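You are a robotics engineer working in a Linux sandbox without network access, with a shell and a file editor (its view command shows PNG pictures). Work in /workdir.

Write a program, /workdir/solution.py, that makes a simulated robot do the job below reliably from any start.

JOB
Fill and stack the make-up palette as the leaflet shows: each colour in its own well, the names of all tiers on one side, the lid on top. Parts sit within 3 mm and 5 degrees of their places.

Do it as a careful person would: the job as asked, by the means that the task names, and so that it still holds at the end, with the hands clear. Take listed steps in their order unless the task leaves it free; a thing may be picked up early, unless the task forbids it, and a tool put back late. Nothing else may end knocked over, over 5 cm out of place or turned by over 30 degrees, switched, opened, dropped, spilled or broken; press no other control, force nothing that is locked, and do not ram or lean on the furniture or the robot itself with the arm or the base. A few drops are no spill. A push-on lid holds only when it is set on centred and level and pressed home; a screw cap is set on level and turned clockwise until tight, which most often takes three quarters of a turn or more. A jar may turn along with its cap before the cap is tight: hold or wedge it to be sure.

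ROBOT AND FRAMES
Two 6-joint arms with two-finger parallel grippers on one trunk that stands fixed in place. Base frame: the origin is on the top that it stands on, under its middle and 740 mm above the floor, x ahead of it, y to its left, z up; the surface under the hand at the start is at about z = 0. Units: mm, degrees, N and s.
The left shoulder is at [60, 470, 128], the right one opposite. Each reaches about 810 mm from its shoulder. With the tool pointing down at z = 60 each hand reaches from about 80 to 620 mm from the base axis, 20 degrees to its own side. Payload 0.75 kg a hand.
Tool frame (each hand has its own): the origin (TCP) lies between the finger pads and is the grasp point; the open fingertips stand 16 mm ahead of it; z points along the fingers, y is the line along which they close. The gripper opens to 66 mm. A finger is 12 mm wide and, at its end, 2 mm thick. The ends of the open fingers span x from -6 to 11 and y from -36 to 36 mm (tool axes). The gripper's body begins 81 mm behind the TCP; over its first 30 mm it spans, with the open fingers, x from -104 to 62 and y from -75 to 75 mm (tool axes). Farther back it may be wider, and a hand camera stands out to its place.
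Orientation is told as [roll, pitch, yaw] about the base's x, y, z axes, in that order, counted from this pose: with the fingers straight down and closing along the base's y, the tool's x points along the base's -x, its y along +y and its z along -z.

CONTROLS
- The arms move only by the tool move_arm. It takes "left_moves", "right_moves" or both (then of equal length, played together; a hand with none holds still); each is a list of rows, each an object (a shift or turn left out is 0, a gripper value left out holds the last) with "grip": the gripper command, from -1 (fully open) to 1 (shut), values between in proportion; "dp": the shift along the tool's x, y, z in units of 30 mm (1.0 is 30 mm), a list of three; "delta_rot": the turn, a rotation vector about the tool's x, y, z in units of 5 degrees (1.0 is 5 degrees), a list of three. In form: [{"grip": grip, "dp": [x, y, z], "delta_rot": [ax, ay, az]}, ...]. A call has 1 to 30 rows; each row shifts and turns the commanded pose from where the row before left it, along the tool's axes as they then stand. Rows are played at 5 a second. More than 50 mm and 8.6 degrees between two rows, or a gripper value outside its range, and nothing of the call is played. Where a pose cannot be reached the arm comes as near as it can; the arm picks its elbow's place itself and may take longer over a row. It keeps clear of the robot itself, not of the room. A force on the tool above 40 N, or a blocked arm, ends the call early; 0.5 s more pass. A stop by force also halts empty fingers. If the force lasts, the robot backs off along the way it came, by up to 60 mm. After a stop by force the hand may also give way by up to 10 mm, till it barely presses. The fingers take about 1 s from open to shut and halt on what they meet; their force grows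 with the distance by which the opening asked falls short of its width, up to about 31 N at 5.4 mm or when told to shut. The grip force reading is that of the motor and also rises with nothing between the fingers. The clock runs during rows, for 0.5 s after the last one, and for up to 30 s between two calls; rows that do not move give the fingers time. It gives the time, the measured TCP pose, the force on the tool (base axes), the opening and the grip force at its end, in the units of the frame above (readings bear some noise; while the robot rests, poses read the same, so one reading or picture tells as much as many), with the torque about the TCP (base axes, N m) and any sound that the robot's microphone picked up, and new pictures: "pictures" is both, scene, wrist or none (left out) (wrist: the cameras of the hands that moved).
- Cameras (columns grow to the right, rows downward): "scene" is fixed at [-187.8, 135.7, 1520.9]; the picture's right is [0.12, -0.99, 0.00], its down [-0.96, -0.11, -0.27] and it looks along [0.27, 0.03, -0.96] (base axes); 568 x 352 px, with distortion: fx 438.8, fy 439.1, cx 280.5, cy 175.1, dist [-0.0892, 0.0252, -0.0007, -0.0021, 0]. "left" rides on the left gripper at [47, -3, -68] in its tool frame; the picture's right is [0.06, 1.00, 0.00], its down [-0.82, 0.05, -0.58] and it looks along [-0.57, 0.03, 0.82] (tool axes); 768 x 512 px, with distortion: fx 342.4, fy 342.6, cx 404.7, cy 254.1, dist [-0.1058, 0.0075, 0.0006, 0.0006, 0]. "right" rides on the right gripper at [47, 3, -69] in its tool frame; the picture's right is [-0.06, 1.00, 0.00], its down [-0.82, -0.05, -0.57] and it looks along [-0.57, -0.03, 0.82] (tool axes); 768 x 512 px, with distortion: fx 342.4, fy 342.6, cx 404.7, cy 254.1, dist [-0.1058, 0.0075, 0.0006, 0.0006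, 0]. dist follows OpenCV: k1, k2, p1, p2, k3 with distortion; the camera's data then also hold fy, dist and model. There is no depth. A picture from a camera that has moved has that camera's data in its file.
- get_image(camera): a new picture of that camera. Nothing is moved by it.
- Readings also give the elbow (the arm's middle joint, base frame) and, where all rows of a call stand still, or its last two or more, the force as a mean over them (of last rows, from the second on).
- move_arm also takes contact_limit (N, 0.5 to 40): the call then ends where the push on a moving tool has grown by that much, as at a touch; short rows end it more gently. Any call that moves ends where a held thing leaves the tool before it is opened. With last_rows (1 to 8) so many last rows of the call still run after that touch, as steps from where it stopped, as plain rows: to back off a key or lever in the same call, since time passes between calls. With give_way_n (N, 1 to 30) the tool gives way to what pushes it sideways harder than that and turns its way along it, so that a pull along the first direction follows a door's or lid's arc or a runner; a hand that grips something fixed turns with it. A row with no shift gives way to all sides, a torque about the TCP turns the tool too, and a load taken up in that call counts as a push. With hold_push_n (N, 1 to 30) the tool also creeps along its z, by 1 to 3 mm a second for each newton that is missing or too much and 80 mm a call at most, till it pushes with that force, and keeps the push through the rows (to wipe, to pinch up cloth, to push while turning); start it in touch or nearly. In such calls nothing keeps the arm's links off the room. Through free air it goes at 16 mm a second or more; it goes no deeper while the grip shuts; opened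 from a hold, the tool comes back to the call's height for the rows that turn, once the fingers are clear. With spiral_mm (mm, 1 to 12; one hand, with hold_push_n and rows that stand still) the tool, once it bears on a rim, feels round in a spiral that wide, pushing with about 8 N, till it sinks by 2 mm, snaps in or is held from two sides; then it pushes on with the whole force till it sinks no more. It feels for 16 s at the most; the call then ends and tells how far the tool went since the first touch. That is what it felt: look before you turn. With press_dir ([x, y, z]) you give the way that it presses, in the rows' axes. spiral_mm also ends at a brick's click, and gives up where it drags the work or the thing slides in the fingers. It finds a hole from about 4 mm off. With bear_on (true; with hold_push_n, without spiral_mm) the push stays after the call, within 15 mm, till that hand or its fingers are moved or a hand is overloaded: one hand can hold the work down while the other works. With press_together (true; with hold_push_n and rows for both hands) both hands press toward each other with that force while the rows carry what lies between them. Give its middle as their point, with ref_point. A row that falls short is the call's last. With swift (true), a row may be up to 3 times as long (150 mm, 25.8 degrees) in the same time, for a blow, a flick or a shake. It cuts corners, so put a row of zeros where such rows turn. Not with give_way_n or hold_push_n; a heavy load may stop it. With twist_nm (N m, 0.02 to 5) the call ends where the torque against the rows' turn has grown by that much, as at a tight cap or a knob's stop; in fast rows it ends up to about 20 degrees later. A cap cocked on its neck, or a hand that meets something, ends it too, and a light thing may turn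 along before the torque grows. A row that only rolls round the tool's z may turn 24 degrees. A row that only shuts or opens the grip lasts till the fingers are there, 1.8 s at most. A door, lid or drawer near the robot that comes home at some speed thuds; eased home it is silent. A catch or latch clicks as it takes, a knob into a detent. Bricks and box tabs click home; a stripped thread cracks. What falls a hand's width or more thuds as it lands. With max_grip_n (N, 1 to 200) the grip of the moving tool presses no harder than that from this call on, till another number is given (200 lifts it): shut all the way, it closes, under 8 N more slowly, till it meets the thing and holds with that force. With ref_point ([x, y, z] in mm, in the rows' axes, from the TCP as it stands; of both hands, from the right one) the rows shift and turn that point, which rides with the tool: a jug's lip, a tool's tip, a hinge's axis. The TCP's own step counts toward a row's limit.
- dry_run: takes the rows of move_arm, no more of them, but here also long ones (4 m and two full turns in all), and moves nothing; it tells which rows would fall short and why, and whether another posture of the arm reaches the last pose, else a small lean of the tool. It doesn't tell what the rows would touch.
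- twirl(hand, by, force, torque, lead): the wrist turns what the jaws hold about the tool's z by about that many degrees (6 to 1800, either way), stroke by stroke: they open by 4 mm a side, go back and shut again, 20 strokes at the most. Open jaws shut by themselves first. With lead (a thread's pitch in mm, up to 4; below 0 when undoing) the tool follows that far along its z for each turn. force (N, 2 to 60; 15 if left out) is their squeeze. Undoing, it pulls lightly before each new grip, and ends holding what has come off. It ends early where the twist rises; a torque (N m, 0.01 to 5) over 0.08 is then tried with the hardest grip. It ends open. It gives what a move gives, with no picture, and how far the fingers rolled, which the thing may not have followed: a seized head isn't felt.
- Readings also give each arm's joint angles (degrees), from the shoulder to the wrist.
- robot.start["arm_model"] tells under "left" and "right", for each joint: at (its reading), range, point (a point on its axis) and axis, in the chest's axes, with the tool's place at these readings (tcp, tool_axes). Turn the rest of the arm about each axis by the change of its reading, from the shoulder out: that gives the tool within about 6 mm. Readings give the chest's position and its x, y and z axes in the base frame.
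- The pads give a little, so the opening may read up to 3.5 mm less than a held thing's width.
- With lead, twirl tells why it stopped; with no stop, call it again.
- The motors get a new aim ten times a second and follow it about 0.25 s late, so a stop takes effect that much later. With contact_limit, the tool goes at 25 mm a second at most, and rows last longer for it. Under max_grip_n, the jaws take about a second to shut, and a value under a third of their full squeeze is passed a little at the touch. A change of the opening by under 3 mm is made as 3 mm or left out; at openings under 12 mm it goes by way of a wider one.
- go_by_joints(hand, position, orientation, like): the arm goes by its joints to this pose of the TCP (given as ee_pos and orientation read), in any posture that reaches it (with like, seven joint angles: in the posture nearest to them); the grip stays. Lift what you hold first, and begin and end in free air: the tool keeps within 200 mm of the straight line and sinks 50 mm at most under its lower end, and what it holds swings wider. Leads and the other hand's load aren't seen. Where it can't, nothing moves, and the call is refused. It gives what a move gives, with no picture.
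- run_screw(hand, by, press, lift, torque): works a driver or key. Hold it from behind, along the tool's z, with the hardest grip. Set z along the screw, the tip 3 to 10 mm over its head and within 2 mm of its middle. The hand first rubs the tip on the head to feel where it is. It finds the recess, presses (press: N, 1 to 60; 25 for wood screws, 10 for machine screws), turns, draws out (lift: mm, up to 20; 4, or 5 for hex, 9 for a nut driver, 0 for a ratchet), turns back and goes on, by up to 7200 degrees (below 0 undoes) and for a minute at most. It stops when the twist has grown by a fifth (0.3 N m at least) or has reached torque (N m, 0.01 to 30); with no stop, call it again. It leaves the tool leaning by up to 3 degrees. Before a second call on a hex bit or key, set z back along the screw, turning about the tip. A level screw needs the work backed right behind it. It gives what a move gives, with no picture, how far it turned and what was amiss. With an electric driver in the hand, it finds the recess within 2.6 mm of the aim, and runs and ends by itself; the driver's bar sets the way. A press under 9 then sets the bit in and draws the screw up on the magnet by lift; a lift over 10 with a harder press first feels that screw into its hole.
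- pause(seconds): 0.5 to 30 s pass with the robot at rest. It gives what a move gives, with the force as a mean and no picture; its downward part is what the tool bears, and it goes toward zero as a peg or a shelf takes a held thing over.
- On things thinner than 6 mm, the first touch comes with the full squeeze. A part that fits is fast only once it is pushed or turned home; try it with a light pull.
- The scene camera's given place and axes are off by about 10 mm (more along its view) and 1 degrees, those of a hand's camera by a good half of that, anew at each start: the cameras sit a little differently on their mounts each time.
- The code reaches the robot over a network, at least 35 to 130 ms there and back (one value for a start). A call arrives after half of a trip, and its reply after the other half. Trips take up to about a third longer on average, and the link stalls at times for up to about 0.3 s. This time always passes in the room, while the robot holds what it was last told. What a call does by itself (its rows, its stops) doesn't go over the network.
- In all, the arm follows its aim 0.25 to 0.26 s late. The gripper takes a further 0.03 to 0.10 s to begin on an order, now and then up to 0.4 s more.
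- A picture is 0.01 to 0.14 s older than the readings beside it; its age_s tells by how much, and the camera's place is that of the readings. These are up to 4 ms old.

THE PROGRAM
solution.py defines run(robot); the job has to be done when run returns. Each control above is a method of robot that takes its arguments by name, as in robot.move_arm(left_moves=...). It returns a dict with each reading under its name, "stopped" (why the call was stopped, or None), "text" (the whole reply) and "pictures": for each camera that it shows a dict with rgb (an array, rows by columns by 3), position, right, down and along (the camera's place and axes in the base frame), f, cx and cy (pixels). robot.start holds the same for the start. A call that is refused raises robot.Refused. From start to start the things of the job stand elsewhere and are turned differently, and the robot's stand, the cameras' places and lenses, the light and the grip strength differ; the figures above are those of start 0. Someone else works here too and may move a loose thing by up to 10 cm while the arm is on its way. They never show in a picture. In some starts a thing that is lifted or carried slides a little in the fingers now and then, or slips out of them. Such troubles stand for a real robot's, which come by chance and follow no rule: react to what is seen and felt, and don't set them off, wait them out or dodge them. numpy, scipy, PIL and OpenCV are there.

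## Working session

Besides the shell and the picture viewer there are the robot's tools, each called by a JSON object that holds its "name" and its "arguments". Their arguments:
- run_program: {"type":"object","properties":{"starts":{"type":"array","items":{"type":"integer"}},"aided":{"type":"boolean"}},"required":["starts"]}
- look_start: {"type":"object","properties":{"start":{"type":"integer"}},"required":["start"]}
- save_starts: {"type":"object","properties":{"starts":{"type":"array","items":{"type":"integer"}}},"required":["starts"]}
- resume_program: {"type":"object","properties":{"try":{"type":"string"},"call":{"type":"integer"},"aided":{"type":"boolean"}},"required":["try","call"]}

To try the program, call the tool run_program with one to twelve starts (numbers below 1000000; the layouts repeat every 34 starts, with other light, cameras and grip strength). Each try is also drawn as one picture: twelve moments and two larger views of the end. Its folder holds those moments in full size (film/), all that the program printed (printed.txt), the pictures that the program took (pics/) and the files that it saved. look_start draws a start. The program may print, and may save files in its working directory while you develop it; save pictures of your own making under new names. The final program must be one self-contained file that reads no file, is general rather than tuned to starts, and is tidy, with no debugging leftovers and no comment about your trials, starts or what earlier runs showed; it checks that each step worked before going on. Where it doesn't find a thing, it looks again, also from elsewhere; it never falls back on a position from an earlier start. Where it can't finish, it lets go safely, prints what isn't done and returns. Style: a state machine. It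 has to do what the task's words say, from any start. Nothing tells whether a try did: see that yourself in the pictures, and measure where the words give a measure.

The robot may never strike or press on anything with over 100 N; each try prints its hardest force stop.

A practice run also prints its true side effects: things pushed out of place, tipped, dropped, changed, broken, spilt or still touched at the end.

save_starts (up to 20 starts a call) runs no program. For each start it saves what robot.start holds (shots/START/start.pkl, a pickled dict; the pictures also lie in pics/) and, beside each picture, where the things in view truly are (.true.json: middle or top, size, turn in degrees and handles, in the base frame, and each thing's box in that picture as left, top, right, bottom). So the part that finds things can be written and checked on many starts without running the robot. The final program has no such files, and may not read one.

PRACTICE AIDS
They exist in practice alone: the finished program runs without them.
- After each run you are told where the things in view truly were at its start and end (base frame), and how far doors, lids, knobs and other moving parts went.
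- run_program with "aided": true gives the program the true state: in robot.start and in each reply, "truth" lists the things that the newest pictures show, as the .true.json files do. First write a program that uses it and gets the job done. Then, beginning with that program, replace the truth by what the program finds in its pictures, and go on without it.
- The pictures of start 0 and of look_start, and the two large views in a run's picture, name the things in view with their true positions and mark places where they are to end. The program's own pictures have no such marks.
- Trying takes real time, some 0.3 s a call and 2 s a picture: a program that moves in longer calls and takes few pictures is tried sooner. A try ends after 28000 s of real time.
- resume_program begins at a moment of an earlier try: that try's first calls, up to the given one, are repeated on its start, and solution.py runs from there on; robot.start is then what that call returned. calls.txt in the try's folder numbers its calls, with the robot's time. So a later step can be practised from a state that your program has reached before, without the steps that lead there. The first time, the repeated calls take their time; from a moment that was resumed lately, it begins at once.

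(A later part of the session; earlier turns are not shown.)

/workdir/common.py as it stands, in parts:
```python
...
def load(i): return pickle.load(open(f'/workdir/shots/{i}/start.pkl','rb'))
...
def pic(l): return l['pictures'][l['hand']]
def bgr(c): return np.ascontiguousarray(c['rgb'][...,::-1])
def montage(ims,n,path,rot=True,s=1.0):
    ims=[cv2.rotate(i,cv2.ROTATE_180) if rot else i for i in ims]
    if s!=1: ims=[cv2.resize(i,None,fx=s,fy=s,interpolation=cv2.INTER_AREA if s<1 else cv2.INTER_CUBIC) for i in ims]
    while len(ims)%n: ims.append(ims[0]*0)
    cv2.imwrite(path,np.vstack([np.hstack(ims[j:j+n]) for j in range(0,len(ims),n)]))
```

View /workdir/v/a.png

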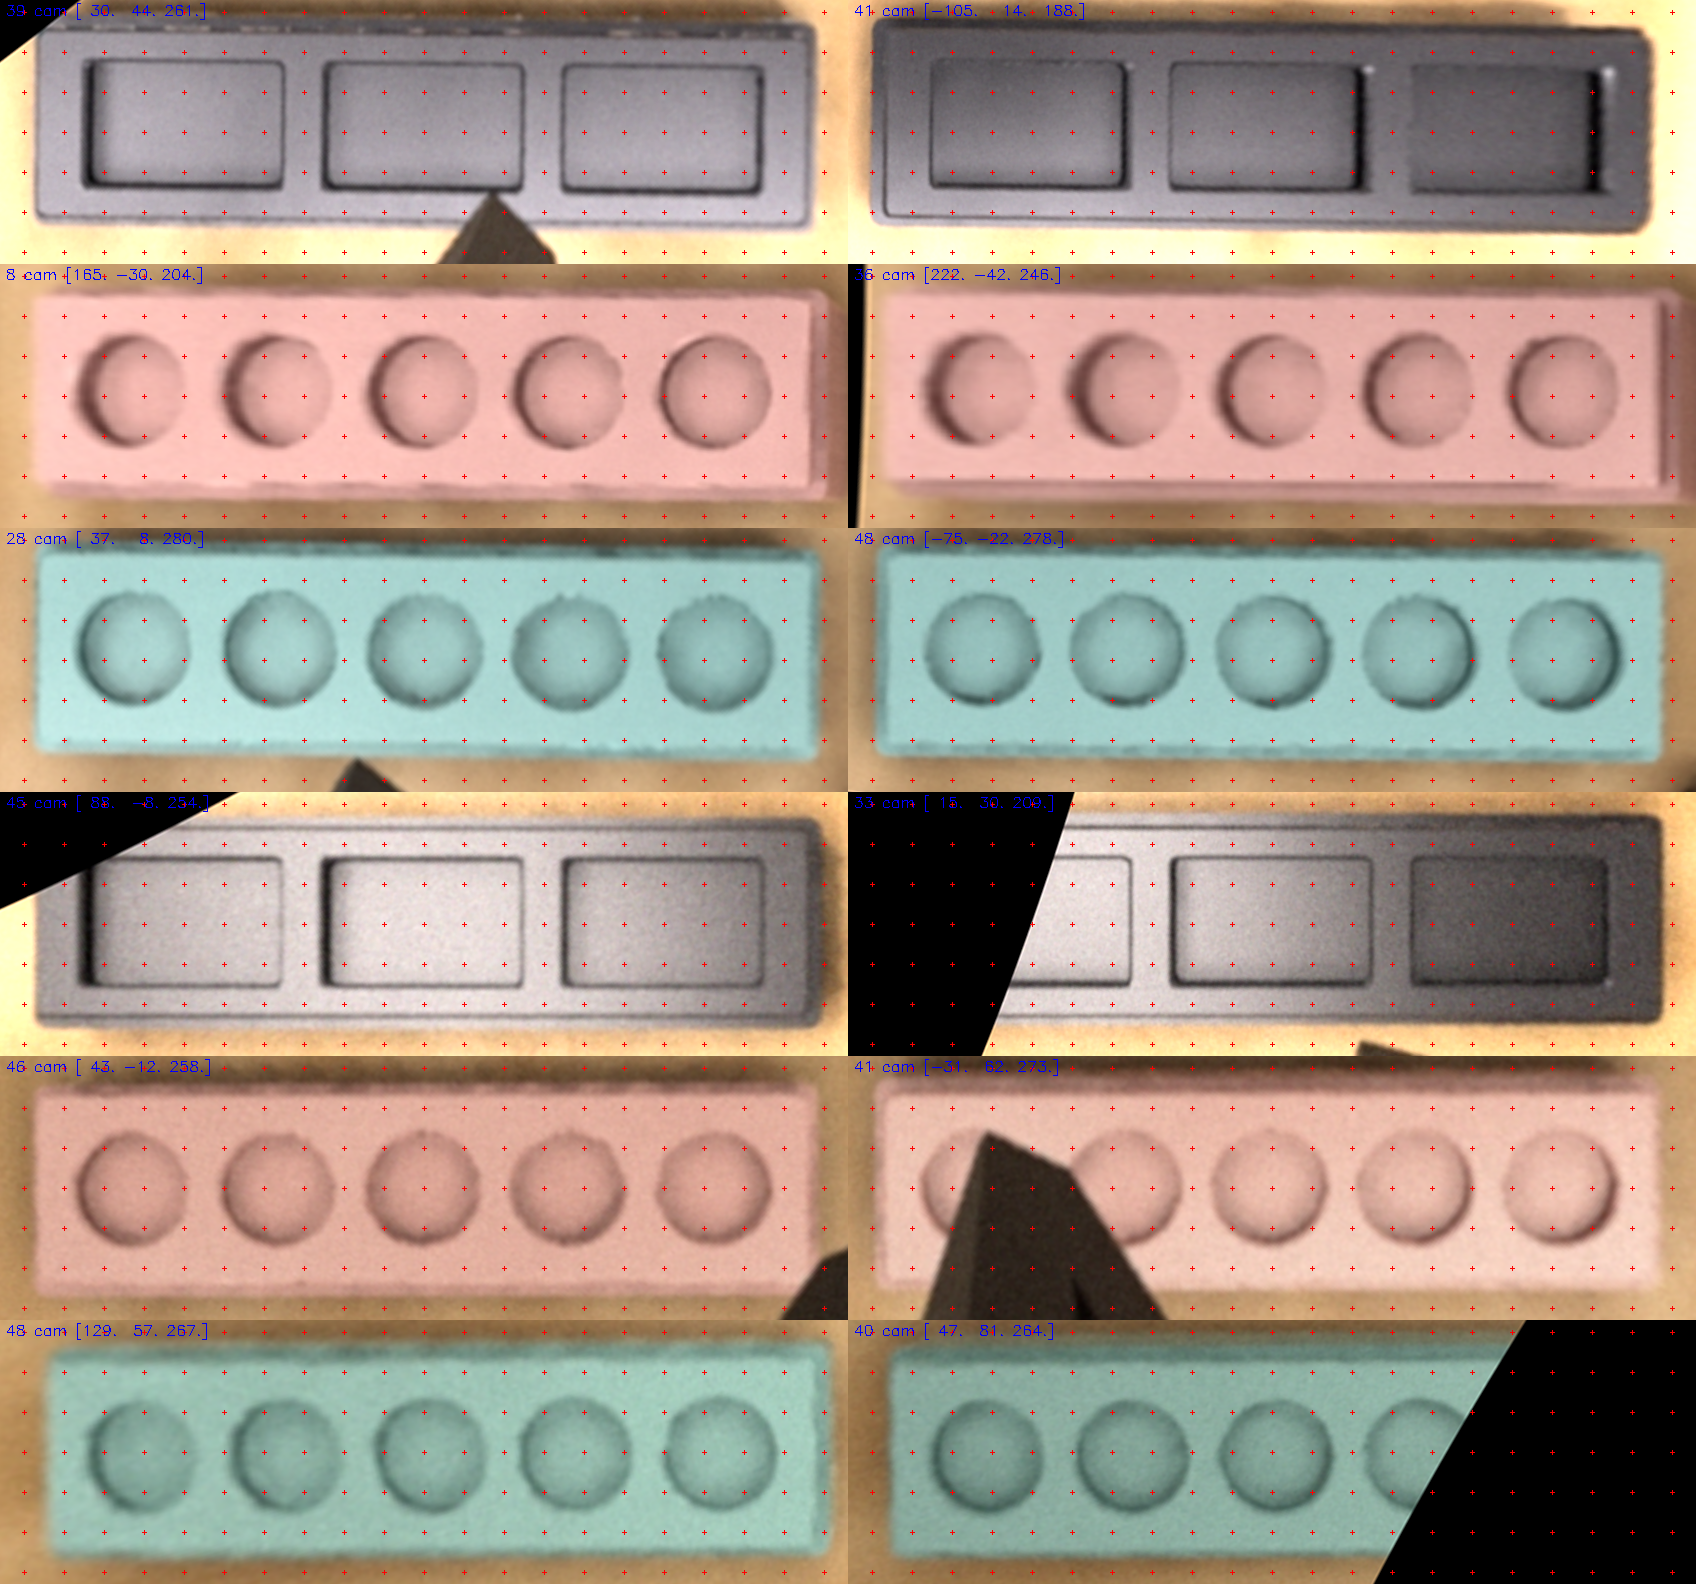

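```bash
cd /workdir; ls; ls exp runs; cat common.py; cat exp/lib.py; cat exp/kin.py
```

```text
common.py
exp
pics
runs
shots
solution.py
start0
truecams.pkl
v
exp:
calib.py
calib2.py
colours.py
geom.py
kin.py
lib.py
pans.py
plt.py
rect.py
settle_eval.py
sweep.py
truecam.py

runs:
002_start1
004_start0
005_start0
006_start1
006_start4
007_start1
008_start1
import numpy as np, pickle, json, cv2
from scipy.spatial.transform import Rotation as Rot
R0=np.diag([-1.,1,-1])
def Rof(o): return Rot.from_euler('xyz',o,degrees=True).as_matrix()@R0
def load(i): return pickle.load(open(f'/workdir/shots/{i}/start.pkl','rb'))
def truth(i):
    th={}
    for c in ['scene','left','right']:
        for t in json.load(open(f'/workdir/shots/{i}/pics/000_{c}.true.json'))['things']: th[t['name']]=t
    return th
np.set_printoptions(precision=3,suppress=True,linewidth=200)
def Kof(c): return np.array([[c['f'],0,c['cx']],[0,c['fy'],c['cy']],[0,0,1.]])
def Rc(c): return np.array([c['right'],c['down'],c['along']]).T
def proj(c,P):
    P=np.asarray(P,float); Q=(P.reshape(-1,3)-c['position'])@Rc(c)
    return cv2.projectPoints(Q,np.zeros(3),np.zeros(3),Kof(c),np.array(c['dist']))[0].reshape(P.shape[:-1]+(2,))
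def topview(c,z=10,x=(750,-100),y=(700,-700),s=1.0):
    Y,X=np.meshgrid(np.arange(y[0],y[1],-s),np.arange(x[0],x[1],-s))
    uv=proj(c,np.stack([X,Y,X*0+z],-1)).astype(np.float32)
    return cv2.remap(np.ascontiguousarray(c['rgb'][...,::-1]),uv[...,0],uv[...,1],cv2.INTER_CUBIC)
def pic(l): return l['pictures'][l['hand']]
def bgr(c): return np.ascontiguousarray(c['rgb'][...,::-1])
def montage(ims,n,path,rot=True,s=1.0):
    ims=[cv2.rotate(i,cv2.ROTATE_180) if rot else i for i in ims]
    if s!=1: ims=[cv2.resize(i,None,fx=s,fy=s,interpolation=cv2.INTER_AREA if s<1 else cv2.INTER_CUBIC) for i in ims]
    while len(ims)%n: ims.append(ims[0]*0)
    cv2.imwrite(path,np.vstack([np.hstack(ims[j:j+n]) for j in range(0,len(ims),n)]))
import numpy as np, cv2, pickle, time, os
from scipy.spatial.transform import Rotation as Rot
np.set_printoptions(precision=2,suppress=True,linewidth=200)
R0=np.diag([-1.,1,-1])
def Rof(o): return Rot.from_euler('xyz',o,degrees=True).as_matrix()@R0
def eul(R): return Rot.from_matrix(R@R0.T).as_euler('xyz',degrees=True)
class Arm:
    def __init__(s,robot,h,log):
        s.robot,s.h,s.log=robot,h,log; s.read(robot.start); s.cp,s.cR=s.p.copy(),s.R.copy()
    def read(s,r):
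        s.r=r; s.p=np.array(r[s.h+'_ee_pos']); s.R=Rof(r[s.h+'_orientation'])
    def rows(s,p,R,step=40,rs=8):
        rv=Rot.from_matrix(s.cR.T@R).as_rotvec(degrees=True)
        n=int(max(1,np.ceil(np.linalg.norm(p-s.cp)/step),np.ceil(np.linalg.norm(rv)/rs)))
        d=(p-s.cp)/n; out=[]
        for i in range(n):
            out.append({'dp':list(s.cR.T@d/30),'delta_rot':list(rv/n/5)})
            s.cR=s.cR@Rot.from_rotvec(rv/n,degrees=True).as_matrix()
        s.cp=np.array(p,float)
        return out
    def call(s,rows,tag='',**k):
        while len(rows)>30:
            s.robot.move_arm(**{s.h+'_moves':rows[:30]}); rows=rows[30:]
        r=s.robot.move_arm(**{s.h+'_moves':rows},**k); s.read(r)
        s.log.append(dict(r,hand=s.h,cp=s.cp.copy(),cR=s.cR.copy(),tag=tag))
        print(len(s.log)-1,tag,s.h,'t',r['time_s'],'cmd',s.cp,eul(s.cR),'err',s.p-s.cp,Rot.from_matrix(s.R@s.cR.T).as_rotvec(degrees=True),'F',r[s.h+'_contact_force'],'w',r[s.h+'_width'],r[s.h+'_grasp_force'],r['stopped'])
        return r
    def go(s,p,o,step=40,wait=0,tag='',**k):
        R=Rof(o) if np.ndim(o)==1 else o
        return s.call(s.rows(np.array(p,float),R,step)+[{}]*wait,tag,**k)
    def grip(s,g,**k): return s.call([{'grip':g}],'grip',**k)
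import numpy as np
from scipy.spatial.transform import Rotation as Rot
def rx(a): c,s=np.cos(np.radians(a)),np.sin(np.radians(a)); return np.array([[1,0,0],[0,c,-s],[0,s,c]])
def ry(a): c,s=np.cos(np.radians(a)),np.sin(np.radians(a)); return np.array([[c,0,s],[0,1,0],[-s,0,c]])
def rz(a): c,s=np.cos(np.radians(a)),np.sin(np.radians(a)); return np.array([[c,-s,0],[s,c,0],[0,0,1]])
SIDE={'left':1,'right':-1}
UP=np.array([60.,0,300]); FORE=300.; HAND=199.7
# q = heading, shoulder, elbow, roll, pitch, spin  (readings without the fixed third one)
def fk(h,q):
    s=SIDE[h]; sh=np.array([60,470*s,128.1])
    R=rz(-s*q[0])@ry(q[1]); e=sh+R@UP
    R=R@ry(q[2]); w=e+R[:,2]*FORE
    R=R@rz(-s*q[3])@ry(q[4])@rz(-s*q[5])
    return w+R[:,2]*HAND,R
def ik(h,p,R):
    s=SIDE[h]; sh=np.array([60,470*s,128.1])
    w=p-R[:,2]*HAND-sh; head=np.degrees(np.arctan2(w[1],w[0])); r=np.hypot(w[0],w[1]); d=np.linalg.norm(w); U=np.linalg.norm(UP)
    bend=np.degrees(np.arccos(np.clip((d*d-U*U-FORE**2)/(2*U*FORE),-1,1)))
    lift=np.degrees(np.arccos(np.clip((d*d+U*U-FORE**2)/(2*U*d),-1,1)))
    off=np.degrees(np.arctan2(UP[0],UP[2]))
    q1=np.degrees(np.arctan2(r,w[2]))-lift-off; q2=bend+off
    M=(rz(head)@ry(q1+q2)).T@R
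    a=np.degrees(np.arctan2(M[1,2],M[0,2])); b=np.degrees(np.arccos(np.clip(M[2,2],-1,1))); c=np.degrees(np.arctan2(M[2,1],-M[2,0]))
    return np.array([-s*head,q1,q2,-s*a,b,-s*c])
```

```bash
cd /workdir; cat exp/calib2.py; cat exp/geom.py; cat exp/pans.py; cat exp/sweep.py; cat exp/rect.py
```

```text
import sys; sys.path.insert(0,'/workdir')
from common import *
from exp.kin import *
from exp.plt import plot
from exp.calib import torques
from scipy.optimize import least_squares
def ell_center(p,R,e,z=11):
    d=np.c_[e,np.ones(len(e))]@R.T; t=(z-p[2])/d[:,2]; X=(p+d*t[:,None])[:,:2]
    s=np.linalg.lstsq(np.c_[2*X,np.ones(len(X))],(X*X).sum(1),rcond=None)[0]
    c=s[:2]; r=np.sqrt(s[2]+c@c); q=(np.r_[c,z]-p)@R
    return q[:2]/q[2],r
def fit(O,h,use):
    O=[o for o in O if o['h']==h and o['obs']]
    for o in O:
        o['qi']=ik(h,o['p'],o['R']); o['e']=(ik(h,o['cp'],o['cR'])-o['qi']+180)%360-180; o['t']=torques(h,o['qi'])
    Rm=Rot.from_matrix([o['R'].T@o['camR'] for o in O]).mean().as_matrix(); pm=np.mean([o['R'].T@(o['camp']-o['p']) for o in O],0)
    names=sorted({n for o in O for n in o['obs']})
    sig=np.r_[[6]*3,[1]*3,[3]*6,[3*use[0]+1e-4]*6,[1*use[1]+1e-4]*6,np.array([.03,.03,.03,.03,.01,0.03])*use[2]+1e-7,[0.3]*(2*len(names))]
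    def pose(o,x):
        q=o['qi']+x[6:12]+x[12:18]*o['t']+x[18:24]*np.tanh((o['e']+[0,.5,.3,0,0,0])*8); p,R=fk(h,q)
        return p+R@(pm+x[:3]),R@Rot.from_rotvec(x[3:6],degrees=True).as_matrix()@Rm
    x=np.zeros(len(sig))
    for it in range(2):
        for o in O:
            p,R=pose(o,x); o['c']={n:ell_center(p,R,e) for n,(g,e) in o['obs'].items()}
        def res(x):
            r=[]
            for o in O:
                p,R=pose(o,x)
                for n,(g,e) in o['obs'].items():
                    j=30+2*names.index(n); q=(g+np.r_[x[j:j+2],0]-p)@R; u=q[:2]/q[2]; r2=u@u
                    u=u*(1+x[24]+x[27]*r2+x[28]*r2*r2)*[1,1+x[29]]+x[25:27]
                    r.append((u-o['c'][n][0])*342/(1+0.2*r2))
            return np.r_[np.concatenate(r)/0.3,x/sig]
        s=least_squares(res,x,loss='soft_l1',f_scale=1.5,x_scale=sig,max_nfev=20); x=s.x
    r=s.fun[:-len(sig)].reshape(-1,2)*0.3
    print(h,use,len(O),len(r),'px pct',np.percentile(np.linalg.norm(r,axis=1),[25,50,90,100]).round(2),'r',np.median([c[1] for o in O for c in o['c'].values()]).round(2))
    print('  cam',x[:6].round(2),'off',x[6:12].round(2), *(['grav',x[12:18].round(2)]*use[0]),*(['sgn',x[18:24].round(2)]*use[1]),*(['intr',x[24:30].round(4)]*use[2]))
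    return x,O,pose,r
if __name__=='__main__':
  for run in sys.argv[1:]:
    O=pickle.load(open(run+'/obs.pkl','rb'))
    for h in ('left','right'):
        for use in [(0,0,0),(0,0,1),(1,0,1),(1,1,1)]: fit(O,h,use)
import sys; sys.path.insert(0,'/workdir')
from common import *
from exp.kin import *
import exp.calib2 as cal
def views(runs):
    O=[];Ls=[]
    for r in runs:
        L=pickle.load(open(r+'/log.pkl','rb')); o=pickle.load(open(r+'/obs.pkl','rb'))
        for x in o: x['l']=L[x['k']]
        O+=o
    out=[]
    for h in ('left','right'):
        x,_,pose,_=cal.fit(O,h,(0,0,0))
        for o in O:
            if o['h']!=h: continue
            o['qi']=ik(h,o['p'],o['R']); o['e']=np.zeros(6); o['t']=np.zeros(6)
            p,R=pose(o,x); c=o['l']['pictures'][h]
            out.append(dict(c,position=p,right=R[:,0],down=R[:,1],along=R[:,2],hand=h,truth=o['l']['truth'],k=o['k'],tag=o['tag'],tool=fk(h,o['qi']+x[6:12]),width=o['l'][h+'_width']))
    return out
if __name__=='__main__':
    pickle.dump(views(sys.argv[2:]),open(sys.argv[1],'wb'))
import sys; sys.path.insert(0,'/workdir')
from common import *
from scipy.optimize import least_squares
PROT={'blue':(-0.258,-0.655,-0.889),'brown':(-0.68,0.171,-0.09),'cream':(0.345,-0.144,-0.187),'green':(-0.345,-0.783,0.256),'orange':(-0.28,0.421,0.439),
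'purple':(-0.208,0.351,-1.041),'red':(-0.613,0.976,-0.416),'yellow':(-0.134,0.009,0.812),'black':(-0.929,-0.164,-0.343),'silver':(0.08,-0.17,-0.336)}
def feats(rgb):
    im=cv2.GaussianBlur(rgb.astype(np.float32),(0,0),0.7)
    l=np.log(im+4); a=l[...,0]-l[...,1]; b=l[...,1]-l[...,2]
    m=(a>0.08)&(a<0.4)&(b>0.22)&(b<0.6)&(im[...,0]>90)&(im[...,0]<252)
    w=np.log(np.median(im[m],0)+4); l=l-w
    return np.stack([l.mean(2),l[...,0]-l[...,1],l[...,1]-l[...,2]],-1)
def norm(c,uv): return cv2.undistortPointsIter(np.asarray(uv,float).reshape(-1,1,2),Kof(c),np.array(c['dist']),None,None,(3,40,1e-9)).reshape(-1,2)
def pan_edges(c,F,name,guess):
    """edge pixels of the coloured disc"""
    uv=proj(c,guess); q=(guess-c['position'])@Rc(c)
    if q[2]<20: return None
    d=(F-PROT[name])/[0.3,0.09,0.13]; m=((d*d).sum(2)<1.5).astype(np.uint8)
    m=cv2.morphologyEx(m,cv2.MORPH_OPEN,np.ones((3,3)))
    n,lab,st,cen=cv2.connectedComponentsWithStats(m)
    ang=np.linspace(0,2*np.pi,48,endpoint=False); ring=np.c_[np.cos(ang),np.sin(ang),0*ang]
    area=cv2.contourArea(proj(c,guess+12.5*ring).astype(np.float32))
    best=None
    for k in range(1,n):
        x,y,w,h,a=st[k]
        if x<4 or y<4 or x+w>764 or y+h>508 or not 0.6<a/max(area,1)<1.4 or np.hypot(*(cen[k]-uv))>70 or a<120: continue
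        cs=cv2.findContours((lab==k).astype(np.uint8),cv2.RETR_EXTERNAL,cv2.CHAIN_APPROX_NONE)[0][0][:,0]
        e=cv2.fitEllipse(cs); 
        if abs(cv2.contourArea(cs)/(np.pi*e[1][0]*e[1][1]/4)-1)>0.03: continue
        best=e,k
    if best is None: return None
    (cx,cy),(A,B),t=best[0]; t=np.radians(t); Rm=np.array([[np.cos(t),-np.sin(t)],[np.sin(t),np.cos(t)]])
    P=np.c_[A/2*np.cos(ang),B/2*np.sin(ang)]@Rm.T+[cx,cy]; N=np.c_[B*np.cos(ang),A*np.sin(ang)]@Rm.T; N/=np.linalg.norm(N,axis=1)[:,None]
    s=np.arange(-4,4.01,0.25); S=(P[:,None]+N[:,None]*s[:,None]).astype(np.float32)
    im=cv2.GaussianBlur(c['rgb'].astype(np.float32),(0,0),0.6)
    pr=cv2.remap(im,S[...,0],S[...,1],cv2.INTER_CUBIC); g=np.linalg.norm(pr[:,2:]-pr[:,:-2],axis=2); ss=s[1:-1]
    g=g*np.exp(-(ss-0.7)**2/(2*2.5**2)); j=np.clip(g.argmax(1),1,len(ss)-2); i=np.arange(len(j))
    off=ss[j]+0.125*(g[i,j+1]-g[i,j-1])/(2*g[i,j]-g[i,j+1]-g[i,j-1]+1e-6).clip(1e-3)
    E=P+N*off.clip(-4,4)[:,None]
    e=cv2.fitEllipse(E.astype(np.float32))
    (cx,cy),(A,B),t=e; t=np.radians(t); Rm=np.array([[np.cos(t),-np.sin(t)],[np.sin(t),np.cos(t)]])
    r=np.linalg.norm((E-[cx,cy])@Rm/[A/2,B/2],axis=1)-1
    if np.std(r)*(A+B)/4>0.45: return None
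    return norm(c,E)
def collect(L):
    out=[]
    for k,l in enumerate(L):
        if not l.get('pictures') or 'hand' not in l: continue
        h=l['hand']; c=l['pictures'][h]; F=feats(c['rgb']); obs={}
        for t in l['truth']:
            n=t['name'].split()[0]
            if 'eyeshadow' in t['name']:
                g=np.array(t['centre'][:2]+[11.]); e=pan_edges(c,F,n,g)
                if e is not None: obs[n]=(g,e)
        out.append(dict(k=k,h=h,obs=obs,p=np.array(l[h+'_ee_pos']),R=Rof(l[h+'_orientation']),q=np.delete(l[h+'_joint angles'],2),cp=l['cp'],cR=l['cR'],camp=c['position'],camR=Rc(c),F=l[h+'_contact_force'],tag=l['tag']))
    return out
def disc_res(p,R,g,e,r=12.7):
    d=np.c_[e,np.ones(len(e))]@R.T; t=(g[2]-p[2])/d[:,2]; X=p+d*t[:,None]
    return (np.linalg.norm(X[:,:2]-g[:2],axis=1)-r)/t*342
if __name__=='__main__':
    L=pickle.load(open(sys.argv[1]+'/log.pkl','rb')); O=collect(L); pickle.dump(O,open(sys.argv[1]+'/obs.pkl','wb'))
    print([(o['k'],len(o['obs'])) for o in O])
import sys; sys.path.insert(0,'/workdir')
from common import *
from exp.kin import *
from scipy.optimize import minimize
def fingermask(V,h):
    ims=np.array([v['rgb'].max(2) for v in V if v['hand']==h and v['width']>65]); m=(np.percentile(ims,80,axis=0)<105).astype(np.uint8)
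    return cv2.dilate(m,np.ones((13,13)))
def prep(v,mask):
    im=cv2.GaussianBlur(np.sqrt(v['rgb'].astype(np.float32)+8),(0,0),0.6)
    v['gx']=cv2.Sobel(im,-1,1,0,ksize=1); v['gy']=cv2.Sobel(im,-1,0,1,ksize=1); v['free']=(1-mask).astype(np.float32)
def pj(v,P):
    Q=(P-v['position'])@Rc(v); x=Q[:,:2]/np.maximum(Q[:,2:],1); r2=(x*x).sum(1,keepdims=True); k=v['dist']
    xy=x[:,:1]*x[:,1:]; x=x*(1+k[0]*r2+k[1]*r2*r2)+np.c_[2*k[2]*xy+k[3]*(r2+2*x[:,:1]**2),k[2]*(r2+2*x[:,1:]**2)+2*k[3]*xy]
    return x*[v['f'],v['fy']]+[v['cx'],v['cy']]
def score(v,P,T):
    a=pj(v,P); t=pj(v,P+T*0.1)-a; t/=np.linalg.norm(t,axis=1,keepdims=True)+1e-9; a=a.astype(np.float32).clip(-50,2000)
    S=lambda im: cv2.remap(im,a[None,:,0].copy(),a[None,:,1].copy(),cv2.INTER_CUBIC)[0]
    g=np.linalg.norm(S(v['gx'])*-t[:,1:]+S(v['gy'])*t[:,:1],axis=1); w=(S(v['free'])>0.9)*(np.linalg.norm(P-v['position'],axis=1)<170)
    return np.sqrt(g+0.05)*w,w
def rect(a,b,z,cx=0,which='xy',m=5):
    P=[];T=[]
    for s in (-1,1):
        if 'y' in which:
            x=np.linspace(-a+m,a-m,int(a/2)+2); P.append(np.c_[x+cx,x*0+s*b,x*0+z]); T.append(np.tile([s*-1.,0,0],(len(x),1)))
        if 'x' in which:
            y=np.linspace(-b+m,b-m,int(b/2)+2); P.append(np.c_[y*0+s*a+cx,y,y*0+z]); T.append(np.tile([0,s*1.,0],(len(y),1)))
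    return np.vstack(P),np.vstack(T)
def circ(r,z,cx):
    a=np.linspace(0,2*np.pi,32,endpoint=False); return np.c_[cx+r*np.cos(a),r*np.sin(a),a*0+z],np.c_[-np.sin(a),np.cos(a),a*0]
def cat(l): return np.vstack([x[0] for x in l]),np.vstack([x[1] for x in l])
def place(M,x):
    R=rz(x[3]); return M[0]@R.T+x[:3],M[1]@R.T
def items(name,shape):
    out=[]
    for f in ('v0','v1','v4'):
        V=pickle.load(open(f'v/{f}.pkl','rb')); masks={h:fingermask(V,h) for h in ('left','right')}
        for v in V:
            t=[t for t in v['truth'] if t['name']==name]
            if not t or v['width']<65: continue
            x=np.r_[t[0]['centre'][:2],0,t[0]['yaw']]; prep(v,masks[v['hand']]); s,w=score(v,*place(shape,x))
            if w.mean()<0.25: continue
            f=lambda d: -score(v,*place(shape,x+d))[0].sum()+(d**2).sum()*0.3
            o=minimize(f,np.zeros(4),method='Nelder-Mead',options=dict(initial_simplex=np.vstack([np.zeros(4),np.eye(4)*0.6]),xatol=0.03,fatol=0.05))
            out.append((v,x+o.x))
    return out
def sweep(I,fn,U,Z,title):
    M=np.zeros((len(Z),len(U)))
    for i,z in enumerate(Z):
        for j,u in enumerate(U):
            S=fn(u,z); n=d=0
            for v,x in I: s,w=score(v,*place(S,x)); n+=s.sum(); d+=w.sum()
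            M[i,j]=n/max(d,1)
    mx=cv2.dilate(M,np.ones((5,5))); pk=sorted([(round(M[i,j],2),round(U[j],2),round(Z[i],2)) for i,j in zip(*np.nonzero(M==mx))],reverse=True)[:6]
    print(title,[tuple(map(float,p)) for p in pk])
    im=cv2.applyColorMap(((M-M.min())/np.ptp(M)*255).astype(np.uint8)[::-1],cv2.COLORMAP_JET); im=cv2.resize(im,(300,400),interpolation=cv2.INTER_NEAREST)
    cv2.putText(im,f'{title} {U[0]}..{U[-1]:.0f} z{Z[0]}..{Z[-1]:.0f}',(2,12),0,0.42,(255,255,255)); return im
if __name__=='__main__':
    ims=[]; Z=np.arange(12,23.1,0.25)
    for name in sys.argv[1:]:
        base=name=='palette base'
        sh=[rect(100,27,18),rect(96,23,21)]+([rect(25,16,20,c) for c in (-60,0,60)] if base else [circ(14.5,20,c*36) for c in range(-2,3)])
        I=items(name,cat(sh)); print(name,len(I),np.array([x[2] for v,x in I]).mean(),np.array([x[2] for v,x in I]).std())
        ims.append(sweep(I,lambda u,z:rect(95,u,z,which='y'),np.arange(21,29,.25),Z,'side'))
        ims.append(sweep(I,lambda u,z:rect(u,22,z,which='x'),np.arange(94,102,.25),Z,'end'))
        if base:
            ims.append(sweep(I,lambda u,z:cat([rect(25,u,z,c,'y') for c in (-60,0,60)]),np.arange(13,20,.25),Z,'well y'))
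            ims.append(sweep(I,lambda u,z:rect(u,15,z,0,'x'),np.arange(22,38,.25),Z,'well x'))
            ims.append(sweep(I,lambda u,z:rect(u,15,z,0,'x'),np.arange(80,90,.25),Z,'well out'))
        else:
            ims.append(sweep(I,lambda u,z:circ(u,z,0),np.arange(12,18,.25),Z,'well r'))
            ims.append(sweep(I,lambda u,z:cat([circ(14.5,z,c*u) for c in (-2,-1,1,2)]),np.arange(33,39,.25),Z,'pitch'))
            ims.append(ims[-1]*0)
    montage(ims,5,f'v/sw_{sys.argv[1][:4]}.png',rot=False)
from exp.sweep import *
def rectview(v,x,z,ext=(106,33),s=8,g=1.0):
    U,W=np.meshgrid(np.arange(-ext[0]*s,ext[0]*s)/s,np.arange(ext[1]*s,-ext[1]*s,-1)/s)
    P=np.stack([U,W,U*0+z],-1).reshape(-1,3)@rz(x[3]).T+x[:3]
    uv=pj(v,P).reshape(U.shape+(2,)).astype(np.float32)
    im=cv2.remap(bgr(v),uv[...,0].copy(),uv[...,1].copy(),cv2.INTER_CUBIC); im=np.clip(im*g,0,255).astype(np.uint8)
    for u in range(-100,101,10):
        for w in range(-30,31,10):
            cv2.drawMarker(im,(int((u+ext[0])*s),int((ext[1]-w)*s)),(0,0,255),0,5)
    c=(v['position']-x[:3])@rz(x[3]); cv2.putText(im,f"{v['k']} cam {c.round(0)}",(5,15),0,0.5,(255,0,0))
    return im
def tx(v,name):
    t=[t for t in v['truth'] if t['name']==name][0]; return np.r_[t['centre'][:2],0,t['yaw']]
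```

View /workdir/start0/pics/000_scene.png

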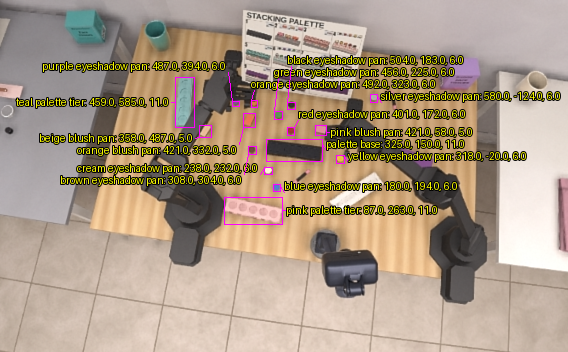

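```bash
cd /workdir; python -c "
from common import *
L=pickle.load(open('runs/005_start0/log.pkl','rb'))
for i,l in enumerate(L):
    print(i,l['tag'],l['hand'],l[l['hand']+'_ee_pos'],l[l['hand']+'_orientation'],l[l['hand']+'_width'],list(l['pictures'].keys()) if l.get('pictures') else None)
montage([bgr(pic(L[i])) for i in (3,11,22,30,36,50)],2,'v/a.png',rot=False)
"; ls v | head -80
```

```text
a.png
b.png
fing.png
l0.png
l12.png
l18.png
l24.png
l30.png
l6.png
leaf.png
o1
o2
sc0.png
sc12.png
sc18.png
sc24.png
sc30.png
sc6.png
sw_pale.png
sw_pink.png
v0.pkl
v1.pkl
v4.pklTraceback (most recent call last):
  File "<string>", line 5, in <module>
    print(i,l['tag'],l['hand'],l[l['hand']+'_ee_pos'],l[l['hand']+'_orientation'],l[l['hand']+'_width'],list(l['pictures'].keys()) if l.get('pictures') else None)
                     ~^^^^^^^^
KeyError: 'hand'
```

View /workdir/v/a.png

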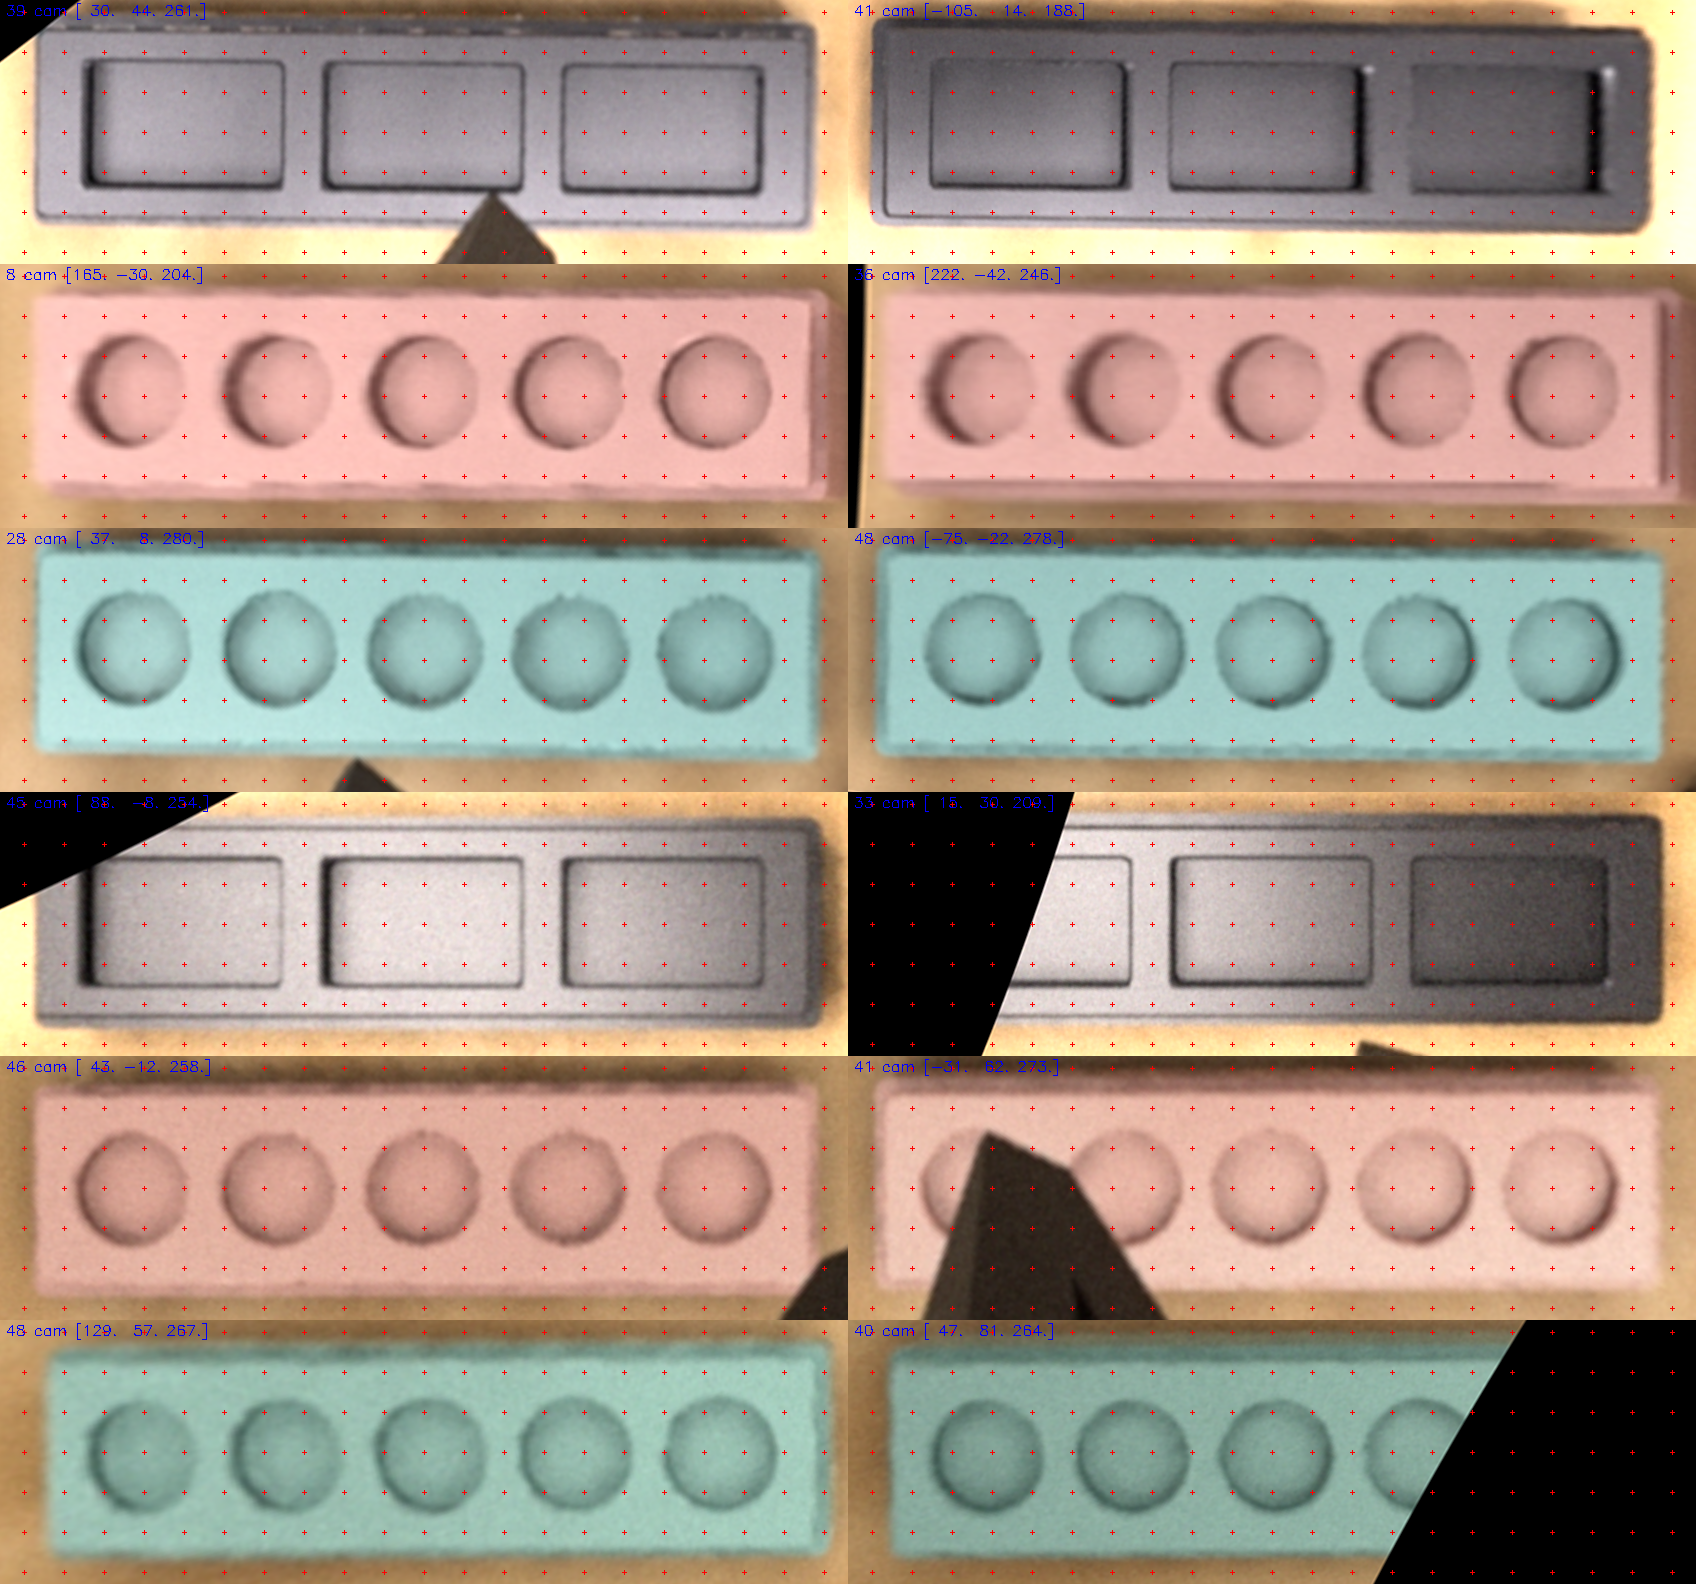

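```bash
cd /workdir; python -c "
from common import *
L=pickle.load(open('runs/005_start0/log.pkl','rb'))
for i,l in enumerate(L):
    if 'hand' in l and i in (3,11,22,30,36,50,24,6): print(i,l['tag'],l['hand'],l[l['hand']+'_ee_pos'],l[l['hand']+'_orientation'],l[l['hand']+'_width'])
montage([bgr(pic(L[i])) for i in (3,11,22,30,36,50)],2,'v/a.png',rot=False)
"
```

```text
3 white right [230.0, -63.0, 79.4] [0.4, -0.9, 38.1] 66.0
6 white right [204.9, -108.7, 64.0] [0.4, 0.7, 128.0] 66.0
11 lid right [406.6, -276.8, 61.1] [-0.4, -0.3, 165.0] 66.0
22 base left [371.6, 151.2, 76.2] [-0.1, -0.5, -0.1] 66.0
24 base left [326.2, 108.7, 71.4] [0.5, 0.2, -89.6] 66.0
30 appl left [260.4, 74.8, 43.2] [0.6, -0.4, -49.9] 66.0
36 pink left [134.5, 259.1, 72.7] [-0.2, -0.7, -4.0] 66.0
50 blush left [466.5, 321.2, 43.5] [-0.2, -0.4, -12.7] 66.0
```

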